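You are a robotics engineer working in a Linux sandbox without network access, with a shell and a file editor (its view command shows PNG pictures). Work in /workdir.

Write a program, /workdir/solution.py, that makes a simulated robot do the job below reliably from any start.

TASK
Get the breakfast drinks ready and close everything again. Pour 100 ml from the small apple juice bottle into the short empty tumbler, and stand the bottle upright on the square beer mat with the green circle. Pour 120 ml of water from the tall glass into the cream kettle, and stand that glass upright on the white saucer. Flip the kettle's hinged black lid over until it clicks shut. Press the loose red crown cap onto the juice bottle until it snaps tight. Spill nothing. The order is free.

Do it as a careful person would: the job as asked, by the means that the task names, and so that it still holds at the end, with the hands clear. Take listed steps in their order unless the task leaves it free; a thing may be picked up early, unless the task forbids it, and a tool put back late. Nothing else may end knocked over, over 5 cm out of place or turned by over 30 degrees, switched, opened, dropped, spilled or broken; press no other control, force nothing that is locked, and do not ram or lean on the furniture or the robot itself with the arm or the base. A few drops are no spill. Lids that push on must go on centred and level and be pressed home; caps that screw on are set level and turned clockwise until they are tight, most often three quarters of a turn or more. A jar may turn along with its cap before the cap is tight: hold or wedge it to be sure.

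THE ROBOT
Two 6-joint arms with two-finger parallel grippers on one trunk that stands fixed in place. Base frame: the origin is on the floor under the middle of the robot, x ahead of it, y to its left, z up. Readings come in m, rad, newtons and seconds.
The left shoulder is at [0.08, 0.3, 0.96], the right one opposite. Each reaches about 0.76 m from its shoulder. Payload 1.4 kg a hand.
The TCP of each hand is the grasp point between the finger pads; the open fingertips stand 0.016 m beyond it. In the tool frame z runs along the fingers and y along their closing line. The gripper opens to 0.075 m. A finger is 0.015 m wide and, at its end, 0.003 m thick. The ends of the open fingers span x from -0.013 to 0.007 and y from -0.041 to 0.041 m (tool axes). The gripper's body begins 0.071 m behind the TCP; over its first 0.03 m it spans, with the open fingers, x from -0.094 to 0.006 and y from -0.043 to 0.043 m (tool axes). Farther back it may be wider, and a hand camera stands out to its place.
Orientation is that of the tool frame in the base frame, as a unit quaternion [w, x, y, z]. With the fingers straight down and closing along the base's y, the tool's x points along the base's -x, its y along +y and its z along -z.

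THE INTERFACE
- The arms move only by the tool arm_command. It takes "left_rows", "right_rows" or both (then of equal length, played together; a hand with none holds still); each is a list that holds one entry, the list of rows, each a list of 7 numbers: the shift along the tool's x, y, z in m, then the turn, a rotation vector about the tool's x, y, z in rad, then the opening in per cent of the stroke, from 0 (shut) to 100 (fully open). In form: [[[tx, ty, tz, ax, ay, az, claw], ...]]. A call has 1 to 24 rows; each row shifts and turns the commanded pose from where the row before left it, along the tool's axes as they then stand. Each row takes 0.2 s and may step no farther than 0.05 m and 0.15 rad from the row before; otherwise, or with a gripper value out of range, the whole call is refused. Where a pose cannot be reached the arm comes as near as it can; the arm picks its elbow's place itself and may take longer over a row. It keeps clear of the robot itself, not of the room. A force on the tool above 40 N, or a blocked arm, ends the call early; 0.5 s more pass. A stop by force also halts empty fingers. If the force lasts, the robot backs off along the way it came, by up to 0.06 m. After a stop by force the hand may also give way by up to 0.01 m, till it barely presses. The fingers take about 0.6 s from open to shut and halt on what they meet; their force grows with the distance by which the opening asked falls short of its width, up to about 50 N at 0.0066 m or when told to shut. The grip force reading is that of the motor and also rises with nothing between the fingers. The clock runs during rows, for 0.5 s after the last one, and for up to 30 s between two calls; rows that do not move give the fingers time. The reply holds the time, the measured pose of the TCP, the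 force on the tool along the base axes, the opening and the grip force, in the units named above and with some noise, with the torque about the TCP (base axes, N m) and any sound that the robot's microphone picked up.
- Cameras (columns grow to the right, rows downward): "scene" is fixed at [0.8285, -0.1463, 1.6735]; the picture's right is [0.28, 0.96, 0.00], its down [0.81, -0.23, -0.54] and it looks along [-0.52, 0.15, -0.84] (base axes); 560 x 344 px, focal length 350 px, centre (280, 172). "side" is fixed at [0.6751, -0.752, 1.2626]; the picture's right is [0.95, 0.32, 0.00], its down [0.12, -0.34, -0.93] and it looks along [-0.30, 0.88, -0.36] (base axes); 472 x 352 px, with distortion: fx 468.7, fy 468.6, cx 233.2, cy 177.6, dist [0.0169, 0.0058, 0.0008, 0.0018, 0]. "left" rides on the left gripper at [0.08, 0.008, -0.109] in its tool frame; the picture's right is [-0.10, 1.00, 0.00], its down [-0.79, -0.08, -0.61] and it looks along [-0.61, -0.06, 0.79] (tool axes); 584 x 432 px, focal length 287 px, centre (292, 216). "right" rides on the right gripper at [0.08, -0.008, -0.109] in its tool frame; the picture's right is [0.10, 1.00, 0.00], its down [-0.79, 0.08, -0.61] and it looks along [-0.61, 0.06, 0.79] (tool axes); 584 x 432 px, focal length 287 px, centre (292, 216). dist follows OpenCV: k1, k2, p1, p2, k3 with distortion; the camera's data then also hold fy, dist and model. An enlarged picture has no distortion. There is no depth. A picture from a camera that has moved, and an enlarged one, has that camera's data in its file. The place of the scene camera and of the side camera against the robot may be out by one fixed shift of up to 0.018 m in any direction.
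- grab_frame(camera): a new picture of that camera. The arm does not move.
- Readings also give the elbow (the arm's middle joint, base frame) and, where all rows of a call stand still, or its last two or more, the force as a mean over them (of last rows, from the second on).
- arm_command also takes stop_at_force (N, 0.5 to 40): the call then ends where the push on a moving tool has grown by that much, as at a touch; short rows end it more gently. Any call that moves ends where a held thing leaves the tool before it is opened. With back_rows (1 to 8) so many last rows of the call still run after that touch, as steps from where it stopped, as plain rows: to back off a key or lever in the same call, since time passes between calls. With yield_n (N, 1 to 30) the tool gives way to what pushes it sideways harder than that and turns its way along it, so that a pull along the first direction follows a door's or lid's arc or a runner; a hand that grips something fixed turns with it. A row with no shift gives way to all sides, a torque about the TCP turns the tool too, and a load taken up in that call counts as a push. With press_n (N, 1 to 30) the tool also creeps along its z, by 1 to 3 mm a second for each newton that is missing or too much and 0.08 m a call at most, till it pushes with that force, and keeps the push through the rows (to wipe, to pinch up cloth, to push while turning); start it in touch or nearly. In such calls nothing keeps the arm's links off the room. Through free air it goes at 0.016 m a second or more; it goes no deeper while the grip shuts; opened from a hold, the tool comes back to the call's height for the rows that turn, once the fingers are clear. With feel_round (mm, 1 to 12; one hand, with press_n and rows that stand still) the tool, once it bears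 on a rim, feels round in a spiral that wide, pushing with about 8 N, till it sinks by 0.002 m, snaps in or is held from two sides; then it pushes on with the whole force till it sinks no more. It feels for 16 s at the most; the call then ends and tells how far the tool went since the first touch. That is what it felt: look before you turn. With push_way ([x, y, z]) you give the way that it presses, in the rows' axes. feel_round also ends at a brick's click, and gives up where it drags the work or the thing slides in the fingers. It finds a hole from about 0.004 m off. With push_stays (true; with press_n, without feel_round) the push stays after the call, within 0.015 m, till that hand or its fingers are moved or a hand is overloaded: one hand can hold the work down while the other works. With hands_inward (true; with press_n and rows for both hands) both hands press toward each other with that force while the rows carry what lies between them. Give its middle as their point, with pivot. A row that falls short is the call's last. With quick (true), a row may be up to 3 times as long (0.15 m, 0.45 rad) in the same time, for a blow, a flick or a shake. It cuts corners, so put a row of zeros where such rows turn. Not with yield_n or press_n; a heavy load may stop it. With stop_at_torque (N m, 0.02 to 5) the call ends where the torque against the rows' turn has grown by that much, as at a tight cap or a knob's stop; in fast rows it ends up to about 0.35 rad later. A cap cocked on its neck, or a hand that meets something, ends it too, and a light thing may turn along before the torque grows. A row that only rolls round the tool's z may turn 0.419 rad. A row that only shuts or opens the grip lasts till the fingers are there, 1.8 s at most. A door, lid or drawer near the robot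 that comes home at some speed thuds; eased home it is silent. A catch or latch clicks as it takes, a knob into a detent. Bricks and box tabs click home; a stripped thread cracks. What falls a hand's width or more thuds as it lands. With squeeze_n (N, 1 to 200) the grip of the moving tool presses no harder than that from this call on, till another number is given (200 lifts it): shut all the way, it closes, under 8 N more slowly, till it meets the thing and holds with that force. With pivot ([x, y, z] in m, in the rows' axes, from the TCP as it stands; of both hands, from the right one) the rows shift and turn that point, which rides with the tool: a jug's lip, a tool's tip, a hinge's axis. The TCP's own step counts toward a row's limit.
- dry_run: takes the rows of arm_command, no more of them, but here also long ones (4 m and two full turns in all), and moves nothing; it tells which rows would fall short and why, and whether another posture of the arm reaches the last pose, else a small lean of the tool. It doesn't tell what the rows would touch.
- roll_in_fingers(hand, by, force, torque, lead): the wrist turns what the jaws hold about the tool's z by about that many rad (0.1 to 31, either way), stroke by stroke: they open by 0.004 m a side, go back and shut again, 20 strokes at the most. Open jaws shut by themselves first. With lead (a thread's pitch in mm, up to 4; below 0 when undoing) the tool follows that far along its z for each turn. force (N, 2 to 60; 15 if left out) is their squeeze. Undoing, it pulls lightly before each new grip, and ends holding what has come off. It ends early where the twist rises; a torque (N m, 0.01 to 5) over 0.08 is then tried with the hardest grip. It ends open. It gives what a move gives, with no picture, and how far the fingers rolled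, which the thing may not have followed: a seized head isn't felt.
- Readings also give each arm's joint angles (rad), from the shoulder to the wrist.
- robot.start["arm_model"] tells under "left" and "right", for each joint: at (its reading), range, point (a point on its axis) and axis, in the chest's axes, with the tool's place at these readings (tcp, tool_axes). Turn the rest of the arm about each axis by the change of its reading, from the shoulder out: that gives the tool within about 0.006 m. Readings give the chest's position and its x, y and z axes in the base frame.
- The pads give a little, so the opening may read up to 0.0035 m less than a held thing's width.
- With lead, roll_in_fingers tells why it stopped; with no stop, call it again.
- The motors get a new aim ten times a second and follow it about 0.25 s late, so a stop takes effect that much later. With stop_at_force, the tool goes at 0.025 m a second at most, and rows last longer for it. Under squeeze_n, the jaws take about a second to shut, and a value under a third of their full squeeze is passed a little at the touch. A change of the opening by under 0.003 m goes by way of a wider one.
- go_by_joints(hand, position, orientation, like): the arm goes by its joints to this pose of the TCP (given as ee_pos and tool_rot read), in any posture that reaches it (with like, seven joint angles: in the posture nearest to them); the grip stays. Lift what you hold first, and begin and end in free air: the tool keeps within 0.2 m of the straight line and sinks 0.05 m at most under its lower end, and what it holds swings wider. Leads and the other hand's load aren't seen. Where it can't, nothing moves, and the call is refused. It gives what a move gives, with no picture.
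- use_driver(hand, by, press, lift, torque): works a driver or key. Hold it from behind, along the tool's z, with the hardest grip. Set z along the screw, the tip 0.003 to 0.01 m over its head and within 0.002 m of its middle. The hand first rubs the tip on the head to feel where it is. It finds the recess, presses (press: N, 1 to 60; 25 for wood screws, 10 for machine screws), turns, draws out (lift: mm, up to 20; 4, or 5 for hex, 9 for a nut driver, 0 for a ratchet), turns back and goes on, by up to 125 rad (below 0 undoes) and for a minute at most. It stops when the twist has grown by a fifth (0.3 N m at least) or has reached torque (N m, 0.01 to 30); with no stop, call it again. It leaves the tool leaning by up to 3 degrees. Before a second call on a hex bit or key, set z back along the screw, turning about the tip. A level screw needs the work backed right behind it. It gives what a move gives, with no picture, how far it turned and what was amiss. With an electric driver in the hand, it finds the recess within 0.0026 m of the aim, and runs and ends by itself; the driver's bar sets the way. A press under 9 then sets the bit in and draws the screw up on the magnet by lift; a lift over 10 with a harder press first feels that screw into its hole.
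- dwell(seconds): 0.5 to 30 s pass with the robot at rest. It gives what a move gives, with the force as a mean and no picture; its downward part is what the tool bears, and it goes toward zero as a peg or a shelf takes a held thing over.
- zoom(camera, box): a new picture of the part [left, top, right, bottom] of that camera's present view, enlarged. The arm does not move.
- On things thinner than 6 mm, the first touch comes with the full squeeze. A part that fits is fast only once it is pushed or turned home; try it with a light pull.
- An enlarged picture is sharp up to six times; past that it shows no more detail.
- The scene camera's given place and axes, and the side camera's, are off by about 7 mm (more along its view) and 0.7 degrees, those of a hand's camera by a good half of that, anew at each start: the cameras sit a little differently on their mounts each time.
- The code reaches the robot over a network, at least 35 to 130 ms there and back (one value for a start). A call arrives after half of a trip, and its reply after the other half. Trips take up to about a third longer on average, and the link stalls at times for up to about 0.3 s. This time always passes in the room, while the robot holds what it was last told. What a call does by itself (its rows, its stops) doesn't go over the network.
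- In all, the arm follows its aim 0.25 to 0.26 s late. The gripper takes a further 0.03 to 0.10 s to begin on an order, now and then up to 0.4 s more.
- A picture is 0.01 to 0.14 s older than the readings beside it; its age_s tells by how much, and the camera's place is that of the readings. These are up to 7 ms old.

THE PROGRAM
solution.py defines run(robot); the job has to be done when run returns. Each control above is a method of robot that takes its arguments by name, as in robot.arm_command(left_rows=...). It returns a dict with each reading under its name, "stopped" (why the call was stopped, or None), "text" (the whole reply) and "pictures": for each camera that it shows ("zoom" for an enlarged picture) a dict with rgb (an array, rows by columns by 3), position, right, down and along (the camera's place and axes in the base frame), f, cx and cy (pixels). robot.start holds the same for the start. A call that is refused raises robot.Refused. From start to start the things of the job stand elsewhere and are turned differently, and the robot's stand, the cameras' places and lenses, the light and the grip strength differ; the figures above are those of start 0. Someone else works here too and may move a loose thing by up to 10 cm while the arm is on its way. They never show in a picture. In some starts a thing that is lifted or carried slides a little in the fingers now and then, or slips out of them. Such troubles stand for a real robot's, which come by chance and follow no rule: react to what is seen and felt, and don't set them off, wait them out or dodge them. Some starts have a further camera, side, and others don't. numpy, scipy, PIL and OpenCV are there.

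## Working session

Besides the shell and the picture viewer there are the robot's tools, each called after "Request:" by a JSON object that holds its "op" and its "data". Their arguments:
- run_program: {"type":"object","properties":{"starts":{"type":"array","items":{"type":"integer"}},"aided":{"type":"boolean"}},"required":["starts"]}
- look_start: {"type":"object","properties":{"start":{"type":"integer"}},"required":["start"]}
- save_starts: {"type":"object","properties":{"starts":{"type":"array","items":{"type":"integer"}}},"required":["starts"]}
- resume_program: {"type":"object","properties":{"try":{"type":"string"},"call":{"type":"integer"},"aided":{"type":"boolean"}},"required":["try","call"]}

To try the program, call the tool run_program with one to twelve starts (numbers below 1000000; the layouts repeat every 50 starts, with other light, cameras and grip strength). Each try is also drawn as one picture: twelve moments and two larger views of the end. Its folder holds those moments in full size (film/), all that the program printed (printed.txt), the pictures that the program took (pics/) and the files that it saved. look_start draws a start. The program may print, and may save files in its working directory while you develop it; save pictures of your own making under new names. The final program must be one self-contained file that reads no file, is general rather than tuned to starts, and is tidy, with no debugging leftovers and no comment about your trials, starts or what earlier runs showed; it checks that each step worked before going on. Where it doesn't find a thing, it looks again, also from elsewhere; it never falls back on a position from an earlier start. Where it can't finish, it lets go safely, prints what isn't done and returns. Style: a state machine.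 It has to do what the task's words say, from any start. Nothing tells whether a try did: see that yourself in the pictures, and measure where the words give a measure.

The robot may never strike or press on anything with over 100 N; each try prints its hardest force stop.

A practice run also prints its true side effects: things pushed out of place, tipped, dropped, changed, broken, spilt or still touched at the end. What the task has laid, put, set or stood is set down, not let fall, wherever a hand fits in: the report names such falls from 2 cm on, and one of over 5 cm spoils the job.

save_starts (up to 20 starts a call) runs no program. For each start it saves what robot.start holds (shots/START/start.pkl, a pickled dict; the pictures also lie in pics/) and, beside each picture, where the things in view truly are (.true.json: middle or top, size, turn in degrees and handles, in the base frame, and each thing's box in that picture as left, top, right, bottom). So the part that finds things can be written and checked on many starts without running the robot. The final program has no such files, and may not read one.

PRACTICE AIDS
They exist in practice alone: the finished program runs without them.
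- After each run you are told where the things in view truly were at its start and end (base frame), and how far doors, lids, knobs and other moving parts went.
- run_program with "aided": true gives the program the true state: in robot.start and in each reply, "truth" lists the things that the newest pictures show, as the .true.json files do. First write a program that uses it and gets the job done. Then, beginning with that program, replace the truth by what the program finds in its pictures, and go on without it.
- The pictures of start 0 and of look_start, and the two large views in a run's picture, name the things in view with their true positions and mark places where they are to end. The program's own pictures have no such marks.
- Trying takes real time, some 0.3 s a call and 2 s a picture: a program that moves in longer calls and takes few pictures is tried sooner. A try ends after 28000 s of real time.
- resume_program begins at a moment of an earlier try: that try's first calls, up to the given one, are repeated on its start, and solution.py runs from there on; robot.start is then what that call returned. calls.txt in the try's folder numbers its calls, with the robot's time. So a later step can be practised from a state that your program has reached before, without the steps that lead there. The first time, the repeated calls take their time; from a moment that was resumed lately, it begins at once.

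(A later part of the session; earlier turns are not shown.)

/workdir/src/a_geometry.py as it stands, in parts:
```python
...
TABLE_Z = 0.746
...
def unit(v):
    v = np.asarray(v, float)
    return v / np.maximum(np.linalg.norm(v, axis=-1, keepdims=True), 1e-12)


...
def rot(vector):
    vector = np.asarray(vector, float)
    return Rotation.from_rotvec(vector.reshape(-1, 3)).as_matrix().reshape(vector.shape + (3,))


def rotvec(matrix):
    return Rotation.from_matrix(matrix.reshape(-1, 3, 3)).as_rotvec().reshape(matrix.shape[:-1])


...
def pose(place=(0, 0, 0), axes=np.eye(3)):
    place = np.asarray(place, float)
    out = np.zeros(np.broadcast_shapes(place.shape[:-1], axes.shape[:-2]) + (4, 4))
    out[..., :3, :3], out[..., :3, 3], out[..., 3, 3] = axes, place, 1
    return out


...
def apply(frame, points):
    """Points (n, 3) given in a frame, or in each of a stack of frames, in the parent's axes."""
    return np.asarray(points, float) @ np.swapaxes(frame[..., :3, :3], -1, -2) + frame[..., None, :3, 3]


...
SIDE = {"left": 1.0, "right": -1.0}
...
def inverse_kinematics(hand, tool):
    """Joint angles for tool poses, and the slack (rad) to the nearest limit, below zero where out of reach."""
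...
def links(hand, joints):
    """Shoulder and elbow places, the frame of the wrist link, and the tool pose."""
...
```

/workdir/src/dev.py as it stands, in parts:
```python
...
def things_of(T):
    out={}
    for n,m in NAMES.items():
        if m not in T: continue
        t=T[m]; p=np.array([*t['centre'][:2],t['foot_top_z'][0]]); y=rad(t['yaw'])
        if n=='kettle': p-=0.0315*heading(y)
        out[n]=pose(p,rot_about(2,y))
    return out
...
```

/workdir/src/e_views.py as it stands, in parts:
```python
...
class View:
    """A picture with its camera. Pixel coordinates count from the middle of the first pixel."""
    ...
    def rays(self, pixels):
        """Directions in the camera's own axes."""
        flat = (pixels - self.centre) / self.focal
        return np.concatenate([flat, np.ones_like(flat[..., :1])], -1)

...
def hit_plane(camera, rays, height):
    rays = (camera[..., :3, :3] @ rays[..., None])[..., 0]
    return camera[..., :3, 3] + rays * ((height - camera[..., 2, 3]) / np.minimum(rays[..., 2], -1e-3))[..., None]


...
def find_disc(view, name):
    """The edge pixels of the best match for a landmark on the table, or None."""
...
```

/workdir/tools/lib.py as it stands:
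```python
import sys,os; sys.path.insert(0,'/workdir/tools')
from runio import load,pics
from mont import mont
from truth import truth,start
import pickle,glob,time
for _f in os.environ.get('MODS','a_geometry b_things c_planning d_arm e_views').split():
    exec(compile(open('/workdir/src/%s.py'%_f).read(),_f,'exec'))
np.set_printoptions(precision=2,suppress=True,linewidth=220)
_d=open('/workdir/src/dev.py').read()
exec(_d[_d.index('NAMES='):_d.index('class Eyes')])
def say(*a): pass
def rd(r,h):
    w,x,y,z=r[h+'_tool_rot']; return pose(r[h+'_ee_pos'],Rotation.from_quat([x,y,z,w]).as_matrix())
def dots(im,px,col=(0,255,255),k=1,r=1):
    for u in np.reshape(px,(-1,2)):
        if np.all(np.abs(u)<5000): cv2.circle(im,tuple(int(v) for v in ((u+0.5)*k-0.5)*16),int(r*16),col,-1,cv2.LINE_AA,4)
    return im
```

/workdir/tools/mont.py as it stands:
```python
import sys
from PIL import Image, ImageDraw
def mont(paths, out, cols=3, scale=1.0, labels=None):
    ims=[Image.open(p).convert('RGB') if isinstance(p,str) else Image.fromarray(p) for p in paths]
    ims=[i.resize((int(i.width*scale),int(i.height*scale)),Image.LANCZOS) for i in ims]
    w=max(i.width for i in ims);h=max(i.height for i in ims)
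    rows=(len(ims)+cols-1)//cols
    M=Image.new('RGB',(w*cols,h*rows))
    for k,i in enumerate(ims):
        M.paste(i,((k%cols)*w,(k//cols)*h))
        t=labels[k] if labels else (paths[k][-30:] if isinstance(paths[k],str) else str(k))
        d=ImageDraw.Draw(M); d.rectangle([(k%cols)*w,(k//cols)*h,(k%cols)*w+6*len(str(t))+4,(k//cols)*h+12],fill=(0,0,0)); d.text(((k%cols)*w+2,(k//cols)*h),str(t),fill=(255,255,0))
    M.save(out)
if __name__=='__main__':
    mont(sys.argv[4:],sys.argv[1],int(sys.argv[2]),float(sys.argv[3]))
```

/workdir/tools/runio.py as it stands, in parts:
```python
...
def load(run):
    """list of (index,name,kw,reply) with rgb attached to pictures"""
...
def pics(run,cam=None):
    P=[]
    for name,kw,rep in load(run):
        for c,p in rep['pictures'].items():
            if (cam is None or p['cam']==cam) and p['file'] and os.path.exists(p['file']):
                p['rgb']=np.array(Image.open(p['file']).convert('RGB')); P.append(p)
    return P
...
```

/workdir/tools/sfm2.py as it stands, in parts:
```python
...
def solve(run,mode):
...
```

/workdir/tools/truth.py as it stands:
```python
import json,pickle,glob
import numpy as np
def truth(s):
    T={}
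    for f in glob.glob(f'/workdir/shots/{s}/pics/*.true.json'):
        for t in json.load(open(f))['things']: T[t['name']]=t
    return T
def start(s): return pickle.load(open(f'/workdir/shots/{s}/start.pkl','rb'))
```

View /workdir/view/a.png

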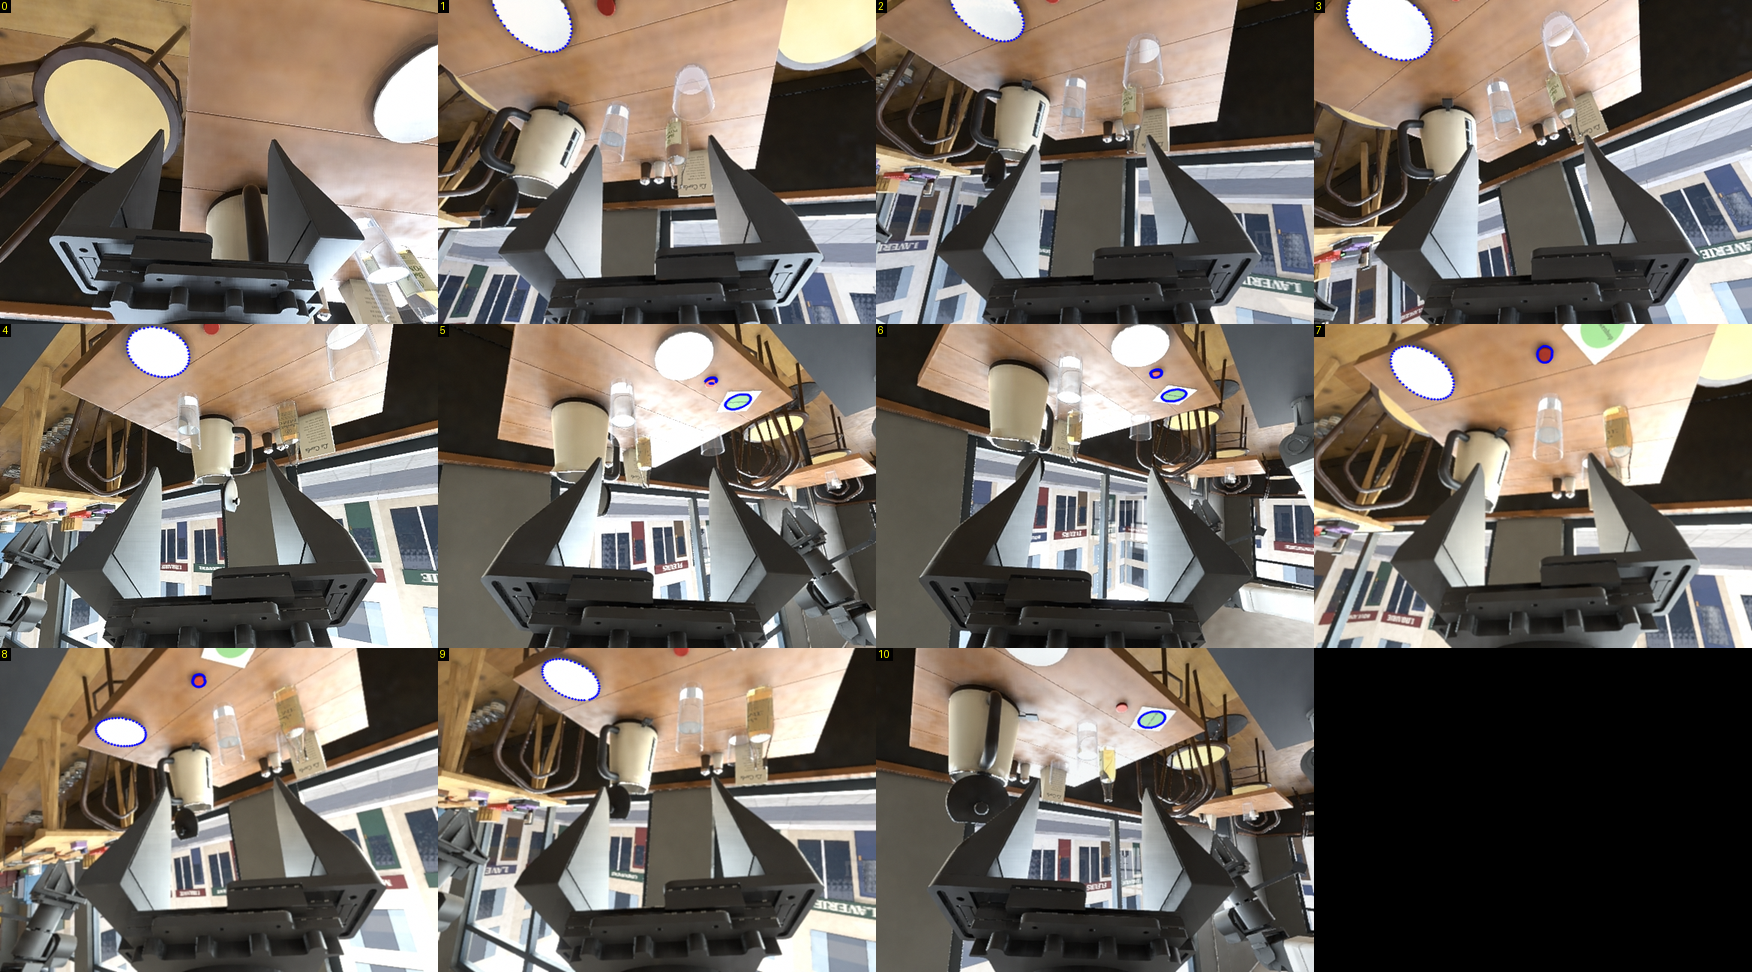

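```bash
cd /workdir; cat > tools/pnp.py <<'E'
exec(open('/workdir/tools/lib.py').read())
from scipy.optimize import least_squares
def observations(run):
    fn='/workdir/view/o_%s.pkl'%run
    if os.path.exists(fn): return pickle.load(open(fn,'rb'))
    O=[]
    for p in pics(run):
        if p['cam'] not in SIDE or p['zoom']: continue
        v=View(p); e={n:find_disc(v,n) for n in DISCS}; h=p['cam']
        O.append(dict(h=h,cam=v.given,f=v.focal,tool=rd(p['state'],h),rays={n:v.rays(x) for n,x in e.items() if x is not None},i=p['i']))
    pickle.dump(O,open(fn,'wb')); return O
def disc_res(cam,rays,name,xy,dr=0):
    r,z=DISCS[name]; P=hit_plane(cam,rays,TABLE_Z+z); d=P[:,:2]-xy; dist=np.linalg.norm(P-cam[:3,3],axis=1)
    if name=='cap': return (d-np.linalg.lstsq(np.c_[np.ones(len(d)),unit(d-d.mean(0))],d,rcond=None)[0][1:].T.dot(unit(d-d.mean(0)).T).T).mean(0)*287/dist.mean()/0.2
    return (np.linalg.norm(d,axis=1)-r-dr)*287/dist/0.6
def joint_jac(h,q):
    T=links(h,q)[3]; N=links(h,q+1e-5*np.eye(6))[3]
    return np.r_[(N[:,:3,3]-T[:3,3]).T,rotvec(N[:,:3,:3]@T[:3,:3].T).T]/1e-5
def epi(run,O):
    P,M,_=pickle.load(open('/workdir/view/m_%s.pkl'%run,'rb')); assert len(P)==len(O); return M[::3]
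def epi_res(M,C):
    I=M[:,0].astype(int);J=M[:,1].astype(int)
    A=np.einsum('nij,nj->ni',C[I,:3,:3],M[:,2:5]);B=np.einsum('nij,nj->ni',C[J,:3,:3],M[:,5:8]);t=C[I,:3,3]-C[J,:3,3]
    n1=np.cross(t,B); n2=np.cross(t,A)
    return (A*n1).sum(1)/np.sqrt((n1**2).sum(1)+(n2**2).sum(1)+1e-12)*287/0.7
def gn(res,n,scales=(30,10,5,3,2,2,2,2)):
    x=np.zeros(n)
    for fs in scales:
        r=res(x); J=np.array([res(x+1e-4*e)-r for e in np.eye(n)]).T/1e-4
        w=1/(1+(r/fs)**2); H=J.T@(J*w[:,None])+np.eye(n); x=x-np.linalg.solve(H,J.T@(w*r)+x)
    return x,res(x),np.linalg.inv(H)
if __name__=='__main__':
  for run in sys.argv[1:]:
    O=observations(run); W=things_of(truth(int(run.split('start')[1]))); M=epi(run,O); n=len(O)
    tools=np.array([o['tool'] for o in O]); cams=np.array([o['cam'] for o in O]); rel=np.linalg.inv(tools)@cams
    def poses(x):
        e=x[:6*n].reshape(n,6)*[.012,.012,.012,.05,.05,.05]
        return pose(tools[:,:3,3]+e[:,:3],rot(e[:,3:])@tools[:,:3,:3])@rel,e
    def res(x):
        C,_=poses(x); y=x[6*n:]
        return np.concatenate([epi_res(M,C)]+[disc_res(C[i],r,k,W[k][:2,3],{'cap':0,'mat':y[0],'saucer':y[1]}[k]*0.001) for i,o in enumerate(O) for k,r in o['rays'].items()])
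    x,r,S=gn(res,6*n+2); C,e=poses(x); sd=np.sqrt(np.diag(S))[:6*n].reshape(n,6)*[12,12,12,2.86,2.86,2.86]
    print(run,'med',np.median(abs(r[:len(M)])),np.median(abs(r[len(M):])),x[6*n:])
    for i,o in enumerate(O):
        if sd[i,:3].max()<3: print(o['h'][0],''.join(k[0] for k in o['rays']).ljust(3),'q',np.degrees(inverse_kinematics(o['h'],o['tool'])[0]).round().astype(int),'dp',(e[i,:3]*1e3).round(1),'rot',np.degrees(e[i,3:]).round(1),'tool',np.degrees(e[i,3:]@tools[i,:3,:3]).round(1),'sd',sd[i].round(1))
E
cd tools; time OMP_NUM_THREADS=1 python3 pnp.py 005_start0 005_start2 005_start7
```

```text
005_start0 med 0.5182181089143139 0.23187529800470089 [-0.09  0.86]
l s   q [-30  -9  90  76   1 -22] dp [-5.7  7.5 -2.7] rot [3.9 1.5 0.5] tool [-3.6  2.1  0.6] sd [1.5 1.3 1.3 0.2 0.2 0.2]
l cs  q [ -9 -43 110  79 -12  19] dp [-2.7  3.2 12.5] rot [ 4.1  2.3 -0.3] tool [-1.6  4.1  1.7] sd [1.6 1.1 1.5 0.2 0.2 0.2]
l c   q [ 10 -35 109  81 -26   0] dp [-4.9 -3.2  4.8] rot [ 2.7  2.7 -0.3] tool [-2.7  2.7  0.5] sd [1.9 1.4 1.5 0.2 0.2 0.2]
l cs  q [-59 -31 104  77  22  -2] dp [ 8.  11.3  2.9] rot [ 5.1  0.7 -0.2] tool [-1.8  3.9  2.8] sd [1.3 1.1 1.3 0.2 0.2 0.2]
l s   q [-32 -40 112  69   0 -15] dp [-6.2  4.6 19.5] rot [6.4 2.4 0.8] tool [-4.9  4.3  2. ] sd [1.8 1.7 1.4 0.2 0.2 0.2]
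l cs  q [-36 -15  88  80   2  23] dp [ -1.5  11.2 -11. ] rot [2.8 1.  0.1] tool [-0.5  2.8  0.8] sd [1.7 1.1 1.4 0.2 0.2 0.2]
l cs  q [-52 -16  95  78  13   9] dp [ 3.  14.9 -7.9] rot [ 3.4  0.3 -0.1] tool [-1.2  2.8  1.4] sd [1.3 1.  1.2 0.2 0.2 0.2]
l cs  q [-19 -32  96  80  -7  10] dp [-0.8  7.7 -3.1] rot [ 3.2  2.2 -0.1] tool [-1.2  3.6  0.9] sd [1.5 1.1 1.4 0.2 0.2 0.2]
l cs  q [-21 -27 101  80 -10  47] dp [ -3.6   7.  -16. ] rot [ 1.9  1.  -0. ] tool [0.4 2.1 0.4] sd [1.8 1.3 1.4 0.2 0.2 0.3]
l s   q [-56 -15  91  79  23 -27] dp [2.3 9.2 3. ] rot [5.4 0.7 0.1] tool [-3.8  2.6  2.8] sd [1.5 1.4 1.2 0.2 0.2 0.2]
r cm  q [ 35 -18  98  69  14   4] dp [-2.2 -3.8 10.2] rot [-2.6 -1.7  1.3] tool [ 2.1  0.5 -2.6] sd [1.5 0.9 1.2 0.1 0.2 0.1]
r cm  q [ 47 -19  84  81  -1  -5] dp [-3.7 -0.8  7.7] rot [-2.4 -1.8  1.1] tool [ 1.8  0.6 -2.6] sd [1.7 1.1 1.8 0.2 0.2 0.1]
r cms q [ 16 -33  98  81  17 -35] dp [-4.2 -2.3  7.3] rot [-2.7 -1.6  1.2] tool [ 1.4  1.1 -2.8] sd [1.7 0.8 1.8 0.1 0.2 0.1]
r cm  q [ 68  -3  82  80 -12 -15] dp [-2.   3.   9.7] rot [-2.4 -2.   1.7] tool [ 1.7  1.3 -2.8] sd [1.7 1.1 1.7 0.2 0.3 0.1]
r cms q [45 -1 82 81  2 31] dp [-5.2  3.4  7.7] rot [-2.4 -1.9  2. ] tool [ 2.2 -0.7 -2.8] sd [2.1 1.  1.2 0.2 0.3 0.1]
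r cms q [ 55 -10  87  81  -7  19] dp [-6.6  3.1  7.9] rot [-2.4 -2.1  1.6] tool [ 2.4 -0.4 -2.7] sd [1.6 0.9 1.2 0.2 0.2 0.1]
r cm  q [ 40 -39 111  69   1   9] dp [-8.6 -2.6  8.1] rot [-2.6 -2.3  1.2] tool [ 2.  -0.3 -3.1] sd [1.8 0.9 1.6 0.1 0.2 0.1]
r cms q [ 28  -5  86  75  13 -57] dp [ 2.6 -0.6  9.2] rot [-2.6 -1.1  1.8] tool [ 0.3  2.  -2.7] sd [2.  0.7 1.5 0.2 0.3 0.1]
r c   q [ 36 -23 100  76   3  40] dp [-3.9 -3.6 13.3] rot [-2.2 -1.   1.3] tool [ 1.5 -0.5 -2.3] sd [1.7 1.1 1.4 0.2 0.2 0.2]
r cm  q [  3 -45 114  75  28 -32] dp [-8.6 -5.9 10.3] rot [-2.8 -2.1  0.9] tool [ 1.8  0.5 -3.1] sd [1.8 1.2 2.  0.2 0.2 0.1]
r cm  q [ 36 -20  98  71   4  -2] dp [-4.6 -1.4  8.4] rot [-2.6 -1.8  1.7] tool [ 1.8  0.4 -3. ] sd [1.5 0.8 1.4 0.1 0.2 0.1]
005_start2 med 0.5338459494124501 0.2607691279523031 [-0.32  0.77]
l cm  q [ 0 27 93 60  0  0] dp [-3.7  7.7 -1.2] rot [-3.4 -2.5  2.6] tool [ 3.4 -2.5 -2.6] sd [2.7 0.9 0.7 0.4 1.1 0.1]
l cs  q [-30 -10  91  76   0 -21] dp [-4.6  1.2  5.5] rot [-2.4  0.3  1.8] tool [ 1.6 -0.4 -2.6] sd [1.4 1.5 1.1 0.2 0.2 0.2]
l cm  q [-39  -8  89  78  14 -79] dp [-5.1 10.6 15.2] rot [-4.6  1.8  0.6] tool [ 1.8  3.9 -2.6] sd [2.3 2.2 1.5 0.3 0.3 0.2]
l s   q [-10 -43 110  78 -11  18] dp [-2.4  3.7 11. ] rot [-2.8 -0.6  0.9] tool [ 1.1 -1.9 -2. ] sd [1.3 1.5 1.2 0.2 0.2 0.2]
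l cm  q [ 10 -35 108  81 -26   0] dp [0.5 3.6 2.1] rot [-2.6 -1.   1.3] tool [ 1.9 -1.5 -1.9] sd [1.3 1.5 1.1 0.2 0.2 0.2]
l s   q [-59 -31 104  77  21  -2] dp [-4.3  2.1  5.2] rot [-2.6  1.9  1.1] tool [ 2.  -0.2 -2.7] sd [1.2 1.4 1.4 0.2 0.2 0.2]
l cm  q [-27 -15  92  75   3 -55] dp [-3.2 12.5  9.6] rot [-4.4  1.   0.4] tool [ 3.   2.4 -2.4] sd [2.  1.9 1.3 0.3 0.3 0.2]
l     q [-32 -41 112  69   0 -15] dp [-0.9  1.8  7.7] rot [-2.6  1.1  0.7] tool [ 1.7 -0.  -2.4] sd [2.6 1.9 1.6 0.2 0.2 0.2]
l s   q [-36 -15  87  80   2  23] dp [-1.6  1.7  7.3] rot [-2.6  1.   1.5] tool [ 1.3 -1.3 -2.6] sd [1.5 1.6 1.5 0.2 0.2 0.2]
l s   q [-52 -16  95  78  13   9] dp [-1.4  2.2  5. ] rot [-2.6  1.8  1.4] tool [ 2.1 -0.7 -2.7] sd [1.1 1.6 1.1 0.2 0.2 0.2]
l s   q [-19 -32  96  81  -8  10] dp [-0.8  3.6  9.6] rot [-2.7  0.5  1.1] tool [ 1.5 -1.  -2.4] sd [1.5 1.6 1.4 0.2 0.2 0.2]
l cs  q [-21 -26 101  80 -10  47] dp [ 1.9 -0.2 19.4] rot [-1.5  1.4  2.4] tool [ 0.7 -0.4 -3.1] sd [1.4 1.8 1.8 0.3 0.2 0.2]
l cm  q [-47 -17  96  76  19 -61] dp [-6.2 12.1 11. ] rot [-4.4  1.8  0.3] tool [ 2.9  2.7 -2.7] sd [1.4 1.7 0.9 0.2 0.2 0.2]
r cms q [ 34 -17  98  69  14   4] dp [-5.6 -0.  -0.8] rot [ 1.1  1.3 -0.7] tool [-1.   0.1  1.5] sd [0.9 0.4 1.2 0.1 0.1 0.1]
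r cms q [ 46 -19  84  81  -1  -5] dp [-7.   0.8 -2.8] rot [ 1.   1.4 -0.5] tool [-1.1  0.2  1.4] sd [1.1 0.6 1.3 0.1 0.1 0.1]
r cms q [ 16 -33  98  81  18 -35] dp [-5.2  2.1 -1.4] rot [ 1.9  0.8 -0.4] tool [-1.1 -1.1  1.5] sd [1.  0.7 1.4 0.1 0.1 0.1]
r cms q [ 68  -4  82  80 -12 -15] dp [ -7.5  -1.9 -12.9] rot [ 0.6  1.  -0.8] tool [-0.8 -0.1  1.2] sd [1.  0.5 1.1 0.1 0.2 0.1]
r cms q [45 -1 82 80  2 31] dp [-7.   1.7  0.4] rot [ 0.6  1.4 -1. ] tool [-0.6  0.9  1.5] sd [1.1 0.6 1.5 0.1 0.2 0.1]
r cms q [ 55 -10  87  81  -7  20] dp [-7.9  0.7  2.1] rot [ 0.4  1.8 -1.4] tool [-0.7  1.3  1.8] sd [1.  0.5 1.2 0.1 0.1 0.1]
r cm  q [ 40 -39 111  69   1   9] dp [-5.4  5.6 -8.4] rot [ 1.4  1.  -0.1] tool [-1.3  0.   1.2] sd [1.5 1.2 1.6 0.1 0.2 0.1]
r cms q [ 28  -5  86  75  14 -57] dp [-5.  -0.5  4.2] rot [ 0.9  1.1 -0.9] tool [-0.6 -0.6  1.5] sd [1.7 0.6 1.4 0.1 0.3 0.1]
r cms q [ 36 -24 100  75   3  40] dp [-7.2  1.5 -1.5] rot [ 1.4  0.9 -0.8] tool [-0.9  0.6  1.5] sd [1.2 0.6 1.4 0.1 0.2 0.1]
r cm  q [  3 -46 114  75  29 -32] dp [-7.1 -5.3 12.6] rot [ 1.8  0.2 -0.5] tool [-0.6 -1.1  1.3] sd [1.4 1.4 1.8 0.1 0.2 0.1]
r     q [ 2 -6 81 80 31 -7] dp [ 2.8  1.3 -2.1] rot [ 2.4  0.7 -0.5] tool [-2.  -0.5  1.6] sd [2.9 2.  1.6 0.1 0.2 0.2]
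r cms q [ 38 -17  89  78   6 -31] dp [-6.6  0.7 -5.3] rot [ 1.4  1.1 -0.8] tool [-0.9 -0.7  1.5] sd [1.2 0.6 1.2 0.1 0.2 0.1]
r cms q [ 37 -20  99  71   4  -2] dp [-6.7  1.3 -1.4] rot [ 1.2  1.2 -0.5] tool [-1.3  0.1  1.3] sd [0.9 0.5 1.2 0.1 0.1 0.1]
005_start7 med 0.5297680192438136 0.3008468422192895 [-0.14  1.2 ]
l cm  q [ 0 27 93 61  0  0] dp [-2.7 -2.   8.2] rot [ 0.6 -2.7 -3.5] tool [-0.6 -2.7  3.5] sd [2.  0.7 1.4 0.3 0.8 0.2]
l cs  q [-30 -10  91  76   1 -21] dp [-5.2 -6.8 12.9] rot [ 1.1 -2.8 -2.9] tool [-0.3 -2.1  3.6] sd [1.  0.8 0.8 0.1 0.1 0.1]
l cm  q [-39  -8  89  77  13 -78] dp [-9.8 -7.1  9.9] rot [ 0.8 -2.6 -3.6] tool [ 2.2 -1.2  3.7] sd [1.1 1.4 1.  0.2 0.2 0.2]
l cs  q [ -9 -42 109  79 -12  19] dp [-6.4 -1.7 19.9] rot [ 2.1 -3.6 -2.7] tool [-1.4 -2.1  4.2] sd [1.1 0.9 1.2 0.1 0.1 0.1]
l cms q [ 10 -35 109  81 -27   1] dp [-6.3 -0.1 14.4] rot [ 2.8 -3.6 -2.6] tool [-0.8 -2.2  4.7] sd [1.  0.7 0.9 0.1 0.1 0.1]
l cs  q [-59 -31 104  77  22  -2] dp [-8.7 -9.9 16.8] rot [ 1.  -2.  -2.8] tool [-0.5 -1.4  3.2] sd [0.9 0.9 1.  0.1 0.1 0.1]
l cm  q [-27 -15  92  75   3 -55] dp [-8.3 -1.2  5.3] rot [ 0.8 -3.6 -3.7] tool [ 2.3 -2.1  4.2] sd [0.9 1.  0.8 0.1 0.1 0.1]
l s   q [-33 -40 112  69   0 -15] dp [-6.2 -6.5 17.3] rot [ 1.7 -3.1 -2.4] tool [-0.4 -1.9  3.8] sd [1.1 1.  0.9 0.1 0.1 0.1]
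l cs  q [-36 -15  88  80   3  23] dp [-2.7 -5.7 16.8] rot [ 0.8 -2.3 -3. ] tool [-1.  -1.3  3.6] sd [1.1 1.1 1.1 0.1 0.1 0.1]
l cs  q [-53 -16  94  78  14   8] dp [-6.6 -9.4 14.2] rot [ 0.6 -2.  -3.1] tool [-0.8 -1.5  3.4] sd [0.9 0.9 0.8 0.1 0.1 0.1]
l cs  q [-20 -32  97  81  -7   9] dp [-4.8 -3.7 15.8] rot [ 1.6 -3.2 -2.8] tool [-0.9 -1.9  4. ] sd [1.1 1.  1.1 0.1 0.1 0.1]
l cs  q [-22 -26 101  81 -10  47] dp [ -2.2 -10.7  24.9] rot [ 2.1 -2.6 -2.5] tool [-1.8  0.4  3.7] sd [1.2 1.3 1.1 0.1 0.1 0.1]
l s   q [-57 -15  91  79  24 -27] dp [ -8.2 -10.8  11.3] rot [ 1.1 -2.  -3. ] tool [ 0.1 -1.8  3.3] sd [1.  0.9 0.9 0.1 0.1 0.1]
l cm  q [-47 -18  96  76  18 -61] dp [-11.6 -17.   24.2] rot [ 1.7 -1.3 -3.3] tool [ 0.6 -0.9  3.8] sd [0.9 1.5 0.8 0.2 0.1 0.2]
r cm  q [ 34 -18  98  69  14   4] dp [-9.3 -2.5 10.4] rot [-0.8 -1.9  1.6] tool [ 0.7 -0.5 -2.5] sd [1.  0.9 1.1 0.1 0.1 0.1]
r cm  q [ 47 -19  84  81  -2  -5] dp [-9.8 -0.5  4.1] rot [-0.7 -1.6  2. ] tool [ 0.3 -0.6 -2.5] sd [1.2 1.  1.3 0.1 0.1 0.1]
r cm  q [ 17 -33  98  81  17 -35] dp [-9.4  2.7  4. ] rot [-0.9 -2.1  1.9] tool [ 0.7 -0.8 -2.8] sd [1.3 1.2 1.2 0.1 0.1 0.1]
r cm  q [ 68  -4  83  80 -13 -14] dp [-4.9  6.3 -9.7] rot [-0.5 -1.8  2.6] tool [ 1.  -0.6 -3. ] sd [1.  1.1 0.9 0.1 0.1 0.1]
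r cms q [45 -1 81 81  2 31] dp [-10.    2.6   4.4] rot [-0.6 -1.9  2.6] tool [ 0.2 -1.1 -3.1] sd [0.9 0.8 0.7 0.1 0.2 0.1]
r cms q [ 55 -10  87  82  -7  19] dp [-9.5  1.3  1.2] rot [-0.5 -1.7  2.4] tool [ 0.3 -1.  -2.8] sd [1.  0.8 0.9 0.1 0.1 0.1]
r m   q [ 40 -39 111  69   1   9] dp [-11.9  -1.1   8.1] rot [-1.3 -2.1  2.3] tool [ 0.2 -0.7 -3.3] sd [1.2 1.  1.2 0.1 0.2 0.1]
r cm  q [ 28  -5  86  75  13 -57] dp [-2.6  4.8 -6.5] rot [ 0.2 -2.2  3. ] tool [ 0.8 -1.1 -3.5] sd [1.9 1.5 1.4 0.1 0.2 0.2]
r cms q [ 36 -24 101  75   2  41] dp [-8.   5.9 13.1] rot [-1.4 -1.   1.7] tool [ 0.6 -0.4 -2.3] sd [1.  0.9 0.9 0.1 0.1 0.1]
r cm  q [  3 -45 114  75  28 -32] dp [-11.4   0.3   8.6] rot [-1.4 -3.3  1.9] tool [ 1.  -1.4 -3.7] sd [1.4 1.2 1.6 0.1 0.2 0.1]
r s   q [ 63 -35 110  68 -24  78] dp [-10.5   1.5  24. ] rot [-1.3  0.5  2.2] tool [ 0.2  1.3 -2.2] sd [1.1 1.9 0.9 0.2 0.1 0.4]
r cm  q [ 2 -6 81 80 31 -6] dp [-14.7   1.2   2.8] rot [-0.7 -2.9  1.5] tool [ 0.2 -1.6 -3. ] sd [1.7 1.3 1.4 0.1 0.2 0.1]
r cm  q [ 38 -16  89  78   6 -31] dp [-10.7  21.6 -23.9] rot [-0.1 -3.4  1.5] tool [ 2.2 -1.4 -2.7] sd [1.4 1.4 1.1 0.1 0.2 0.2]
r cm  q [ 37 -19  98  71   4  -2] dp [-11.3   0.5   8.2] rot [-0.9 -1.7  2.2] tool [ 0.4 -0.6 -2.8] sd [1.  0.9 1.1 0.1 0.1 0.1]
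real	0m24.282s
user	0m23.222s
sys	0m0.411s
```

```bash
cd /workdir; cat > tools/pnp2.py <<'E'
exec(open('/workdir/tools/pnp.py').read().split("if __name__")[0])
def gravity(h,q):
    out=np.zeros(6)
    def H(q):
        s,e,w,t=links(h,q); return 9.8*(1.2*(s+e)[...,2]/2+1.0*(e[...,2]+w[...,2,3])/2+0.4*(w[...,2,3]+0.05*w[...,2,2])+0.9*apply(t,[[-0.035,0,-0.1]])[...,0,2])
    return (H(q+1e-5*np.eye(6))-H(q))/1e-5
def design(o,mode):
    h=o['h']; q=inverse_kinematics(h,o['tool'])[0]; J=joint_jac(h,q); R=o['tool'][:3,:3]; g=gravity(h,q)
    Mt=np.zeros((6,6));Mt[:3,:3]=R;Mt[3:,3:]=R; c=o['cam'][:3,3]-o['tool'][:3,3]
    Mt[:3,3:]=np.cross(R.T,-c).T
    B={'mount':Mt*[.003,.003,.003,.005,.005,.005]}
    if 'o' in mode: B['off']=J*0.04
    if 'r' in mode: B['offrot']=J*np.array([0,0,0,1,1,1])[:,None]*0.04
    if 't' in mode: B['toolrot']=np.r_[np.zeros((3,3)),R]*0.04
    if 'w' in mode: B['worldrot']=np.r_[np.zeros((3,3)),np.eye(3)]*0.04
    if 's' in mode: B['shift']=np.r_[np.eye(3),np.zeros((3,3))]*0.008
    if 'p' in mode: B['toolshift']=np.r_[R,np.zeros((3,3))]*0.008
    if 'c' in mode: B['flex']=(J*g*[.003,.003,.003,.02,.02,.02])[:,1:]
    if 'g' in mode: B['gain']=J*q*0.02
    return B
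def fit(run,mode,show=False):
    O=observations(run); W=things_of(truth(int(run.split('start')[1]))); M=epi(run,O)
    tools=np.array([o['tool'] for o in O]); cams=np.array([o['cam'] for o in O]); rel=np.linalg.inv(tools)@cams
    D=[design(o,mode) for o in O]; G=[np.hstack(list(d.values())) for d in D]; n=G[0].shape[1]
    G=np.array([np.hstack([g,0*g] if o['h']=='left' else [0*g,g]) for g,o in zip(G,O)])
    def res(x):
        e=G@x[:2*n]; C=pose(tools[:,:3,3]+e[:,:3],rot(e[:,3:])@tools[:,:3,:3])@rel; y=x[2*n:]
        xy={k:W[k][:2,3]+0.0004*y[2+2*j:4+2*j] for j,k in enumerate(DISCS)}
        return np.concatenate([epi_res(M,C)]+[disc_res(C[i],r,k,xy[k],{'cap':0,'mat':y[0],'saucer':y[1]}[k]*0.001) for i,o in enumerate(O) for k,r in o['rays'].items()])
    x,r,S=gn(res,2*n+8,(300,100,100,50,30,20,10,5,5,3,3,2,2,2,2))
    print(run,mode.ljust(6),'epi %.3f lm %.3f'%(np.median(abs(r[:len(M)])),np.median(abs(r[len(M):]))),'cost %.0f prior %.0f'%((4*np.log1p((r/2)**2)).sum(),x@x),x[2*n:2*n+2])
    if show:
        for k,h in enumerate(SIDE):
            y=x[k*n:(k+1)*n]; s=''
            for name,b in D[0].items():
                sc={'mount':np.array([3,3,3,.29,.29,.29]),'shift':8,'toolshift':8,'flex':1,'gain':2}.get(name,2.29)
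                s+=' %s %s'%(name,(y[:b.shape[1]]*sc).round(1)); y=y[b.shape[1]:]
            print('    ',h,s)
    return O,G@x[:2*n]
if __name__=='__main__':
  for mode in sys.argv[1].split(','):
    for run in sys.argv[3:]: fit(run,mode,sys.argv[2]=='1')
E
cd tools; time OMP_NUM_THREADS=1 python3 pnp2.py o,oc,ocs,ts,rs,orcs,orcsg 1 005_start0 005_start2 005_start7
```

```text
005_start0 o      epi 0.751 lm 0.548 cost 3182 prior 65 [0.15 1.02]
     left  mount [-4.3 -3.2 -1.4 -0.9  0.6  0.1] off [ 1.3  1.4 -1.3  3.6  0.8  0.6]
     right  mount [  2.1   3.2 -12.2   0.4   0.1  -0.1] off [ 0.3  1.5 -1.2  0.2 -1.2 -2.2]
005_start2 o      epi 1.112 lm 0.911 cost 6756 prior 155 [-0.8  -0.12]
     left  mount [-3.3  1.7 -5.9 -0.2  0.3 -0.1] off [ 1.8  0.9  1.1 -2.  -2.8 -0.7]
     right  mount [ 1.9 12.3 -5.6  1.3 -0.1 -0.2] off [-1.2  3.1 -2.2  0.9  2.3  1.9]
005_start7 o      epi 0.865 lm 0.697 cost 7820 prior 182 [-0.01  1.06]
     left  mount [  9.7  -2.  -10.3  -0.1  -1.2   0.1] off [-0.5  1.2 -0.8 -1.9  0.1  3.5]
     right  mount [  8.4   3.1 -11.1   0.1  -0.6  -0.1] off [-0.6  2.  -1.8  0.2  0.6 -2.5]
005_start0 oc     epi 0.676 lm 0.475 cost 2964 prior 98 [0.21 1.31]
     left  mount [-1.4 -4.   4.8 -0.9  0.4  0.1] off [ 1.5  1.7 -4.5  5.2  0.7  0.2] flex [ 0.2 -1.7 -0.3 -1.4 -2.5]
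     right  mount [ 2.4  2.7 -6.7  0.3  0.2 -0.1] off [ 0.3  1.7 -5.4  1.9 -1.2 -2.5] flex [-0.1 -2.7 -0.2 -0.8 -0.3]
005_start2 oc     epi 1.131 lm 0.792 cost 6248 prior 183 [-0.74  0.28]
     left  mount [-0.1  3.2  1.2  0.1  0.2 -0.1] off [ 1.5 -0.1 -3.3 -0.2 -2.5 -0.9] flex [-0.8 -3.6 -0.3 -1.6 -1.2]
     right  mount [ 1.4 12.9 -5.2  1.3  0.1 -0.2] off [-1.2  3.3 -5.3  2.6  2.2  1.9] flex [-0.1 -1.9  0.3 -0.9  3.7]
005_start7 oc     epi 0.785 lm 0.596 cost 7217 prior 75 [-0.18  1.02]
     left  mount [  4.3  -1.1 -13.6  -0.   -0.7   0.1] off [-0.6  0.6  0.6 -2.1  0.   3.3] flex [-0.5  0.6  0.3  0.1 -2.7]
     right  mount [  6.3   2.4 -11.6   0.1  -0.4  -0.1] off [-0.4  1.7 -2.2  0.2  0.6 -2.7] flex [-0.2 -0.7 -0.  -0.  -0.4]
005_start0 ocs    epi 0.698 lm 0.474 cost 2818 prior 61 [-0.2   0.95]
     left  mount [-2.2 -5.  -1.2 -1.   0.3  0.1] off [-1.2  0.5 -2.4  4.7  0.9  0.1] shift [22.7  6.5 -4.2] flex [-0.2 -1.  -0.3 -1.5 -3.1]
     right  mount [ 3.8  0.8 -2.7  0.1  0.1 -0.1] off [-0.1  1.3 -2.   0.3 -1.4 -2.6] shift [-0.9  6.3 12.1] flex [-0.4 -1.3 -0.5 -1.8 -0.6]
005_start2 ocs    epi 1.005 lm 0.695 cost 5782 prior 94 [-0.12  1.38]
     left  mount [ 6.5  1.  -4.  -0.3 -0.7 -0. ] off [ 0.3  0.8 -0.1 -0.6 -2.6 -2.5] shift [-0.1 12.  -0.2] flex [-0.2  1.   0.3  0.3 -1.1]
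     right  mount [ 1.5 10.3  2.5  1.1  0.3 -0.2] off [-0.1  3.9 -6.5  2.3  2.3  2.2] shift [  1.  -17.2   9.4] flex [ 0.4 -2.4 -0.1 -1.2  3.3]
005_start7 ocs    epi 0.769 lm 0.586 cost 6976 prior 40 [-0.2   0.96]
     left  mount [ 4.4 -1.8 -1.8 -0.1 -0.5  0.1] off [-0.2  1.3 -1.4 -1.5  0.   3.3] shift [-5.1 -0.3 11.3] flex [-0.3 -0.5 -0.1 -1.4 -3.1]
     right  mount [ 4.5  0.5 -2.1 -0.1 -0.1 -0.1] off [-0.4  1.3 -2.  -0.2  0.6 -2.7] shift [-2.   0.8 12.2] flex [-0.5 -1.  -0.8 -1.4  0.2]
005_start0 ts     epi 1.884 lm 1.517 cost 7631 prior 485 [0.47 1.13]
     left  mount [-28.3   5.2  45.9  -0.2   0.2  -0. ] toolrot [-0.8  4.7  3.6] shift [-29.8  34.9  46.2]
     right  mount [ -1.4   3.9 -16.6  -0.1  -0.2  -0.1] toolrot [ 0.9  0.9 -2.7] shift [ 9.3 -4.7 -6.5]
005_start2 ts     epi 2.750 lm 2.577 cost 14836 prior 177 [0.25 1.79]
     left  mount [ 2.1 13.8 -8.4 -0.2 -0.1 -0.3] toolrot [ 2.8 -0.8 -4.8] shift [ 0.7 -6.4 -5.6]
     right  mount [ 1.8 -1.  28.2  0.   0.4  0.1] toolrot [-0.6 -0.2  1.8] shift [-22.3  -8.9  31. ]
005_start7 ts     epi 1.367 lm 1.480 cost 13525 prior 75 [-0.56 -0.36]
     left  mount [ 6.8  9.2  1.3 -0.2  0.1 -0. ] toolrot [ 1.2 -2.8  3.6] shift [  8.4 -14.2  -2.9]
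     right  mount [ 2.7  0.7 -5.6  0.  -0.  -0. ] toolrot [-0.1 -0.3 -2.3] shift [ 0.9  5.  -1.1]
005_start0 rs     epi 0.867 lm 0.519 cost 3445 prior 37 [0.16 0.83]
     left  mount [-1.3 -1.1 -2.4 -0.8  0.4  0. ] offrot [-1.   1.5  1.5  1.5  1.3  0.9] shift [11.3  5.6  1.8]
     right  mount [ 3.5  1.3 -6.1  0.3 -0.  -0. ] offrot [ 0.5  0.   0.   0.  -1.5 -2.1] shift [1.2 0.2 2.8]
005_start2 rs     epi 1.208 lm 0.791 cost 6808 prior 124 [-0.4   0.69]
     left  mount [ 0.7 -6.3  1.4 -1.  -0.3  0.1] offrot [ 0.7 -0.5 -0.5 -0.5 -3.5 -2.1] shift [-1.5 10.3  1. ]
     right  mount [-3.9 20.   4.3  1.8  0.6 -0.3] offrot [0.5 0.2 0.2 0.2 3.1 2.7] shift [  7.  -13.2   3.4]
005_start7 rs     epi 1.024 lm 0.777 cost 8638 prior 26 [-0.11  0.85]
     left  mount [-0.6 -0.9 -6.  -0.2 -0.2  0.1] offrot [-0.1 -1.  -1.  -1.  -0.   3.6] shift [-4.5 -0.3  0.3]
     right  mount [ 3.9  2.8 -5.9  0.3 -0.2 -0.1] offrot [ 0.1 -0.1 -0.1 -0.1  0.8 -2.6] shift [ 2.8 -3.   1.7]
005_start0 orcs   epi 0.668 lm 0.457 cost 2789 prior 49 [-0.19  0.94]
     left  mount [-2.5 -1.  -2.  -0.6  0.3  0. ] off [-1.2  0.6 -2.7  5.   0.  -0. ] offrot [ 0.2 -0.1 -0.1 -0.1  1.2  0.4] shift [22.3  5.8 -5. ] flex [-0.3 -1.2 -0.3 -1.3 -2.9]
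     right  mount [ 4.  -0.2 -4.   0.1  0.1 -0. ] off [-0.1  1.5 -1.6  0.5 -1.  -1.4] offrot [ 0.  -0.2 -0.2 -0.2 -0.5 -1.3] shift [ 0.2  6.3 12.3] flex [-0.4 -1.  -0.5 -1.7 -0.6]
005_start2 orcs   epi 0.998 lm 0.705 cost 5751 prior 93 [-0.12  1.41]
     left  mount [ 6.3 -0.7 -7.  -0.5 -0.7  0. ] off [ 0.5 -0.1  0.8 -1.5 -2.2 -1.4] offrot [-0.2  0.3  0.3  0.3 -0.6 -1.1] shift [ 0.3 10.5 -2.7] flex [-0.5  0.8  0.2  0.6 -1. ]
     right  mount [ 1.6  9.   3.4  1.1  0.3 -0.2] off [-0.7  3.1 -5.3  1.1  3.1  3.1] offrot [ 0.6  0.3  0.3  0.3 -0.9 -1. ] shift [ -0.9 -17.6  10.8] flex [ 0.3 -2.1 -0.2 -1.   3.5]
005_start7 orcs   epi 0.745 lm 0.575 cost 6891 prior 46 [-0.11  1.08]
     left  mount [ 4.6  0.2 -2.8 -0.1 -0.4  0. ] off [ 0.2  0.7 -1.  -2.4 -0.5  1.7] offrot [-0.4  0.3  0.3  0.3  0.6  1.7] shift [-6.2 -1.3 11.3] flex [-0.4 -0.7 -0.1 -1.3 -3. ]
     right  mount [ 3.9  0.8 -1.4  0.1 -0.1 -0.1] off [-1.2  1.  -2.3 -0.3  1.3 -1.1] offrot [ 0.8  0.1  0.1  0.1 -0.7 -1.5] shift [-4.   1.3 12.2] flex [-0.4 -1.3 -0.7 -1.6  0.5]
005_start0 orcsg  epi 0.640 lm 0.454 cost 2684 prior 69 [-0.31  0.81]
     left  mount [-1.8 -4.3  1.1 -0.8  0.2  0.1] off [-1.8  2.4 -2.7  3.2  0.4 -0.7] offrot [ 0.4 -0.  -0.  -0.   0.9  1.2] shift [20.9  9.9  0.9] flex [ 1.7 -1.  -1.1 -1.3 -1.5] gain [-0.8  5.9  1.   0.1 -0.4 -1. ]
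     right  mount [ 3.1  0.7 -1.6  0.2 -0.1 -0.1] off [ 0.3  3.6 -3.   3.  -0.9 -1.2] offrot [-0.  -0.2 -0.2 -0.2 -0.3 -1.5] shift [-0.   4.7  9.7] flex [ 1.6 -1.8 -0.2  1.1 -1. ] gain [-0.8  2.9 -0.8 -1.7 -3.7  0.1]
005_start2 orcsg  epi 0.894 lm 0.586 cost 5350 prior 162 [-0.23  1.34]
     left  mount [ 5.1 -1.  -5.1 -0.5 -0.6  0. ] off [ 0.2  1.9 -0.2 -0.4 -1.9 -1.5] offrot [-0.1  0.2  0.2  0.2 -1.  -1.1] shift [ 0.8 11.4 -2.1] flex [2.2 0.1 0.1 1.7 0.1] gain [-0.3  5.9  0.2 -1.1 -1.7 -0.4]
     right  mount [ 2.6  6.7  8.4  0.9 -0.4 -0.1] off [-0.2  5.5 -7.1  5.1  3.5  2.4] offrot [ 0.2  0.6  0.6  0.6 -1.1 -0.6] shift [ -2.2 -19.4   7. ] flex [ 1.9 -0.2 -0.2  6.   0.6] gain [-0.9  4.4  0.6 -3.3 -8.3  0.9]
005_start7 orcsg  epi 0.715 lm 0.558 cost 6698 prior 71 [-0.34  0.7 ]
     left  mount [ 4.1 -0.1 -1.3 -0.1 -0.5  0. ] off [ 0.1  3.6 -2.3  1.1 -0.5  1.7] offrot [-0.4  0.3  0.3  0.3  0.7  1.7] shift [-6.  -2.   4.8] flex [ 3.3 -2.2  0.4 -1.9 -1.2] gain [-0.4  6.4 -1.2 -2.9  0.5 -0.1]
     right  mount [ 4.4  0.9  1.   0.1 -0.3 -0.1] off [-0.9  2.  -1.5 -1.1  1.2 -1.2] offrot [ 0.6  0.3  0.3  0.3 -0.5 -1.6] shift [-3.7  1.4 14.8] flex [ 1.2 -2.9 -0.7 -0.4  0.7] gain [-0.7  2.4 -1.1 -0.2 -1.6  0.1]
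real	1m8.742s
user	1m6.670s
sys	0m0.277s
```

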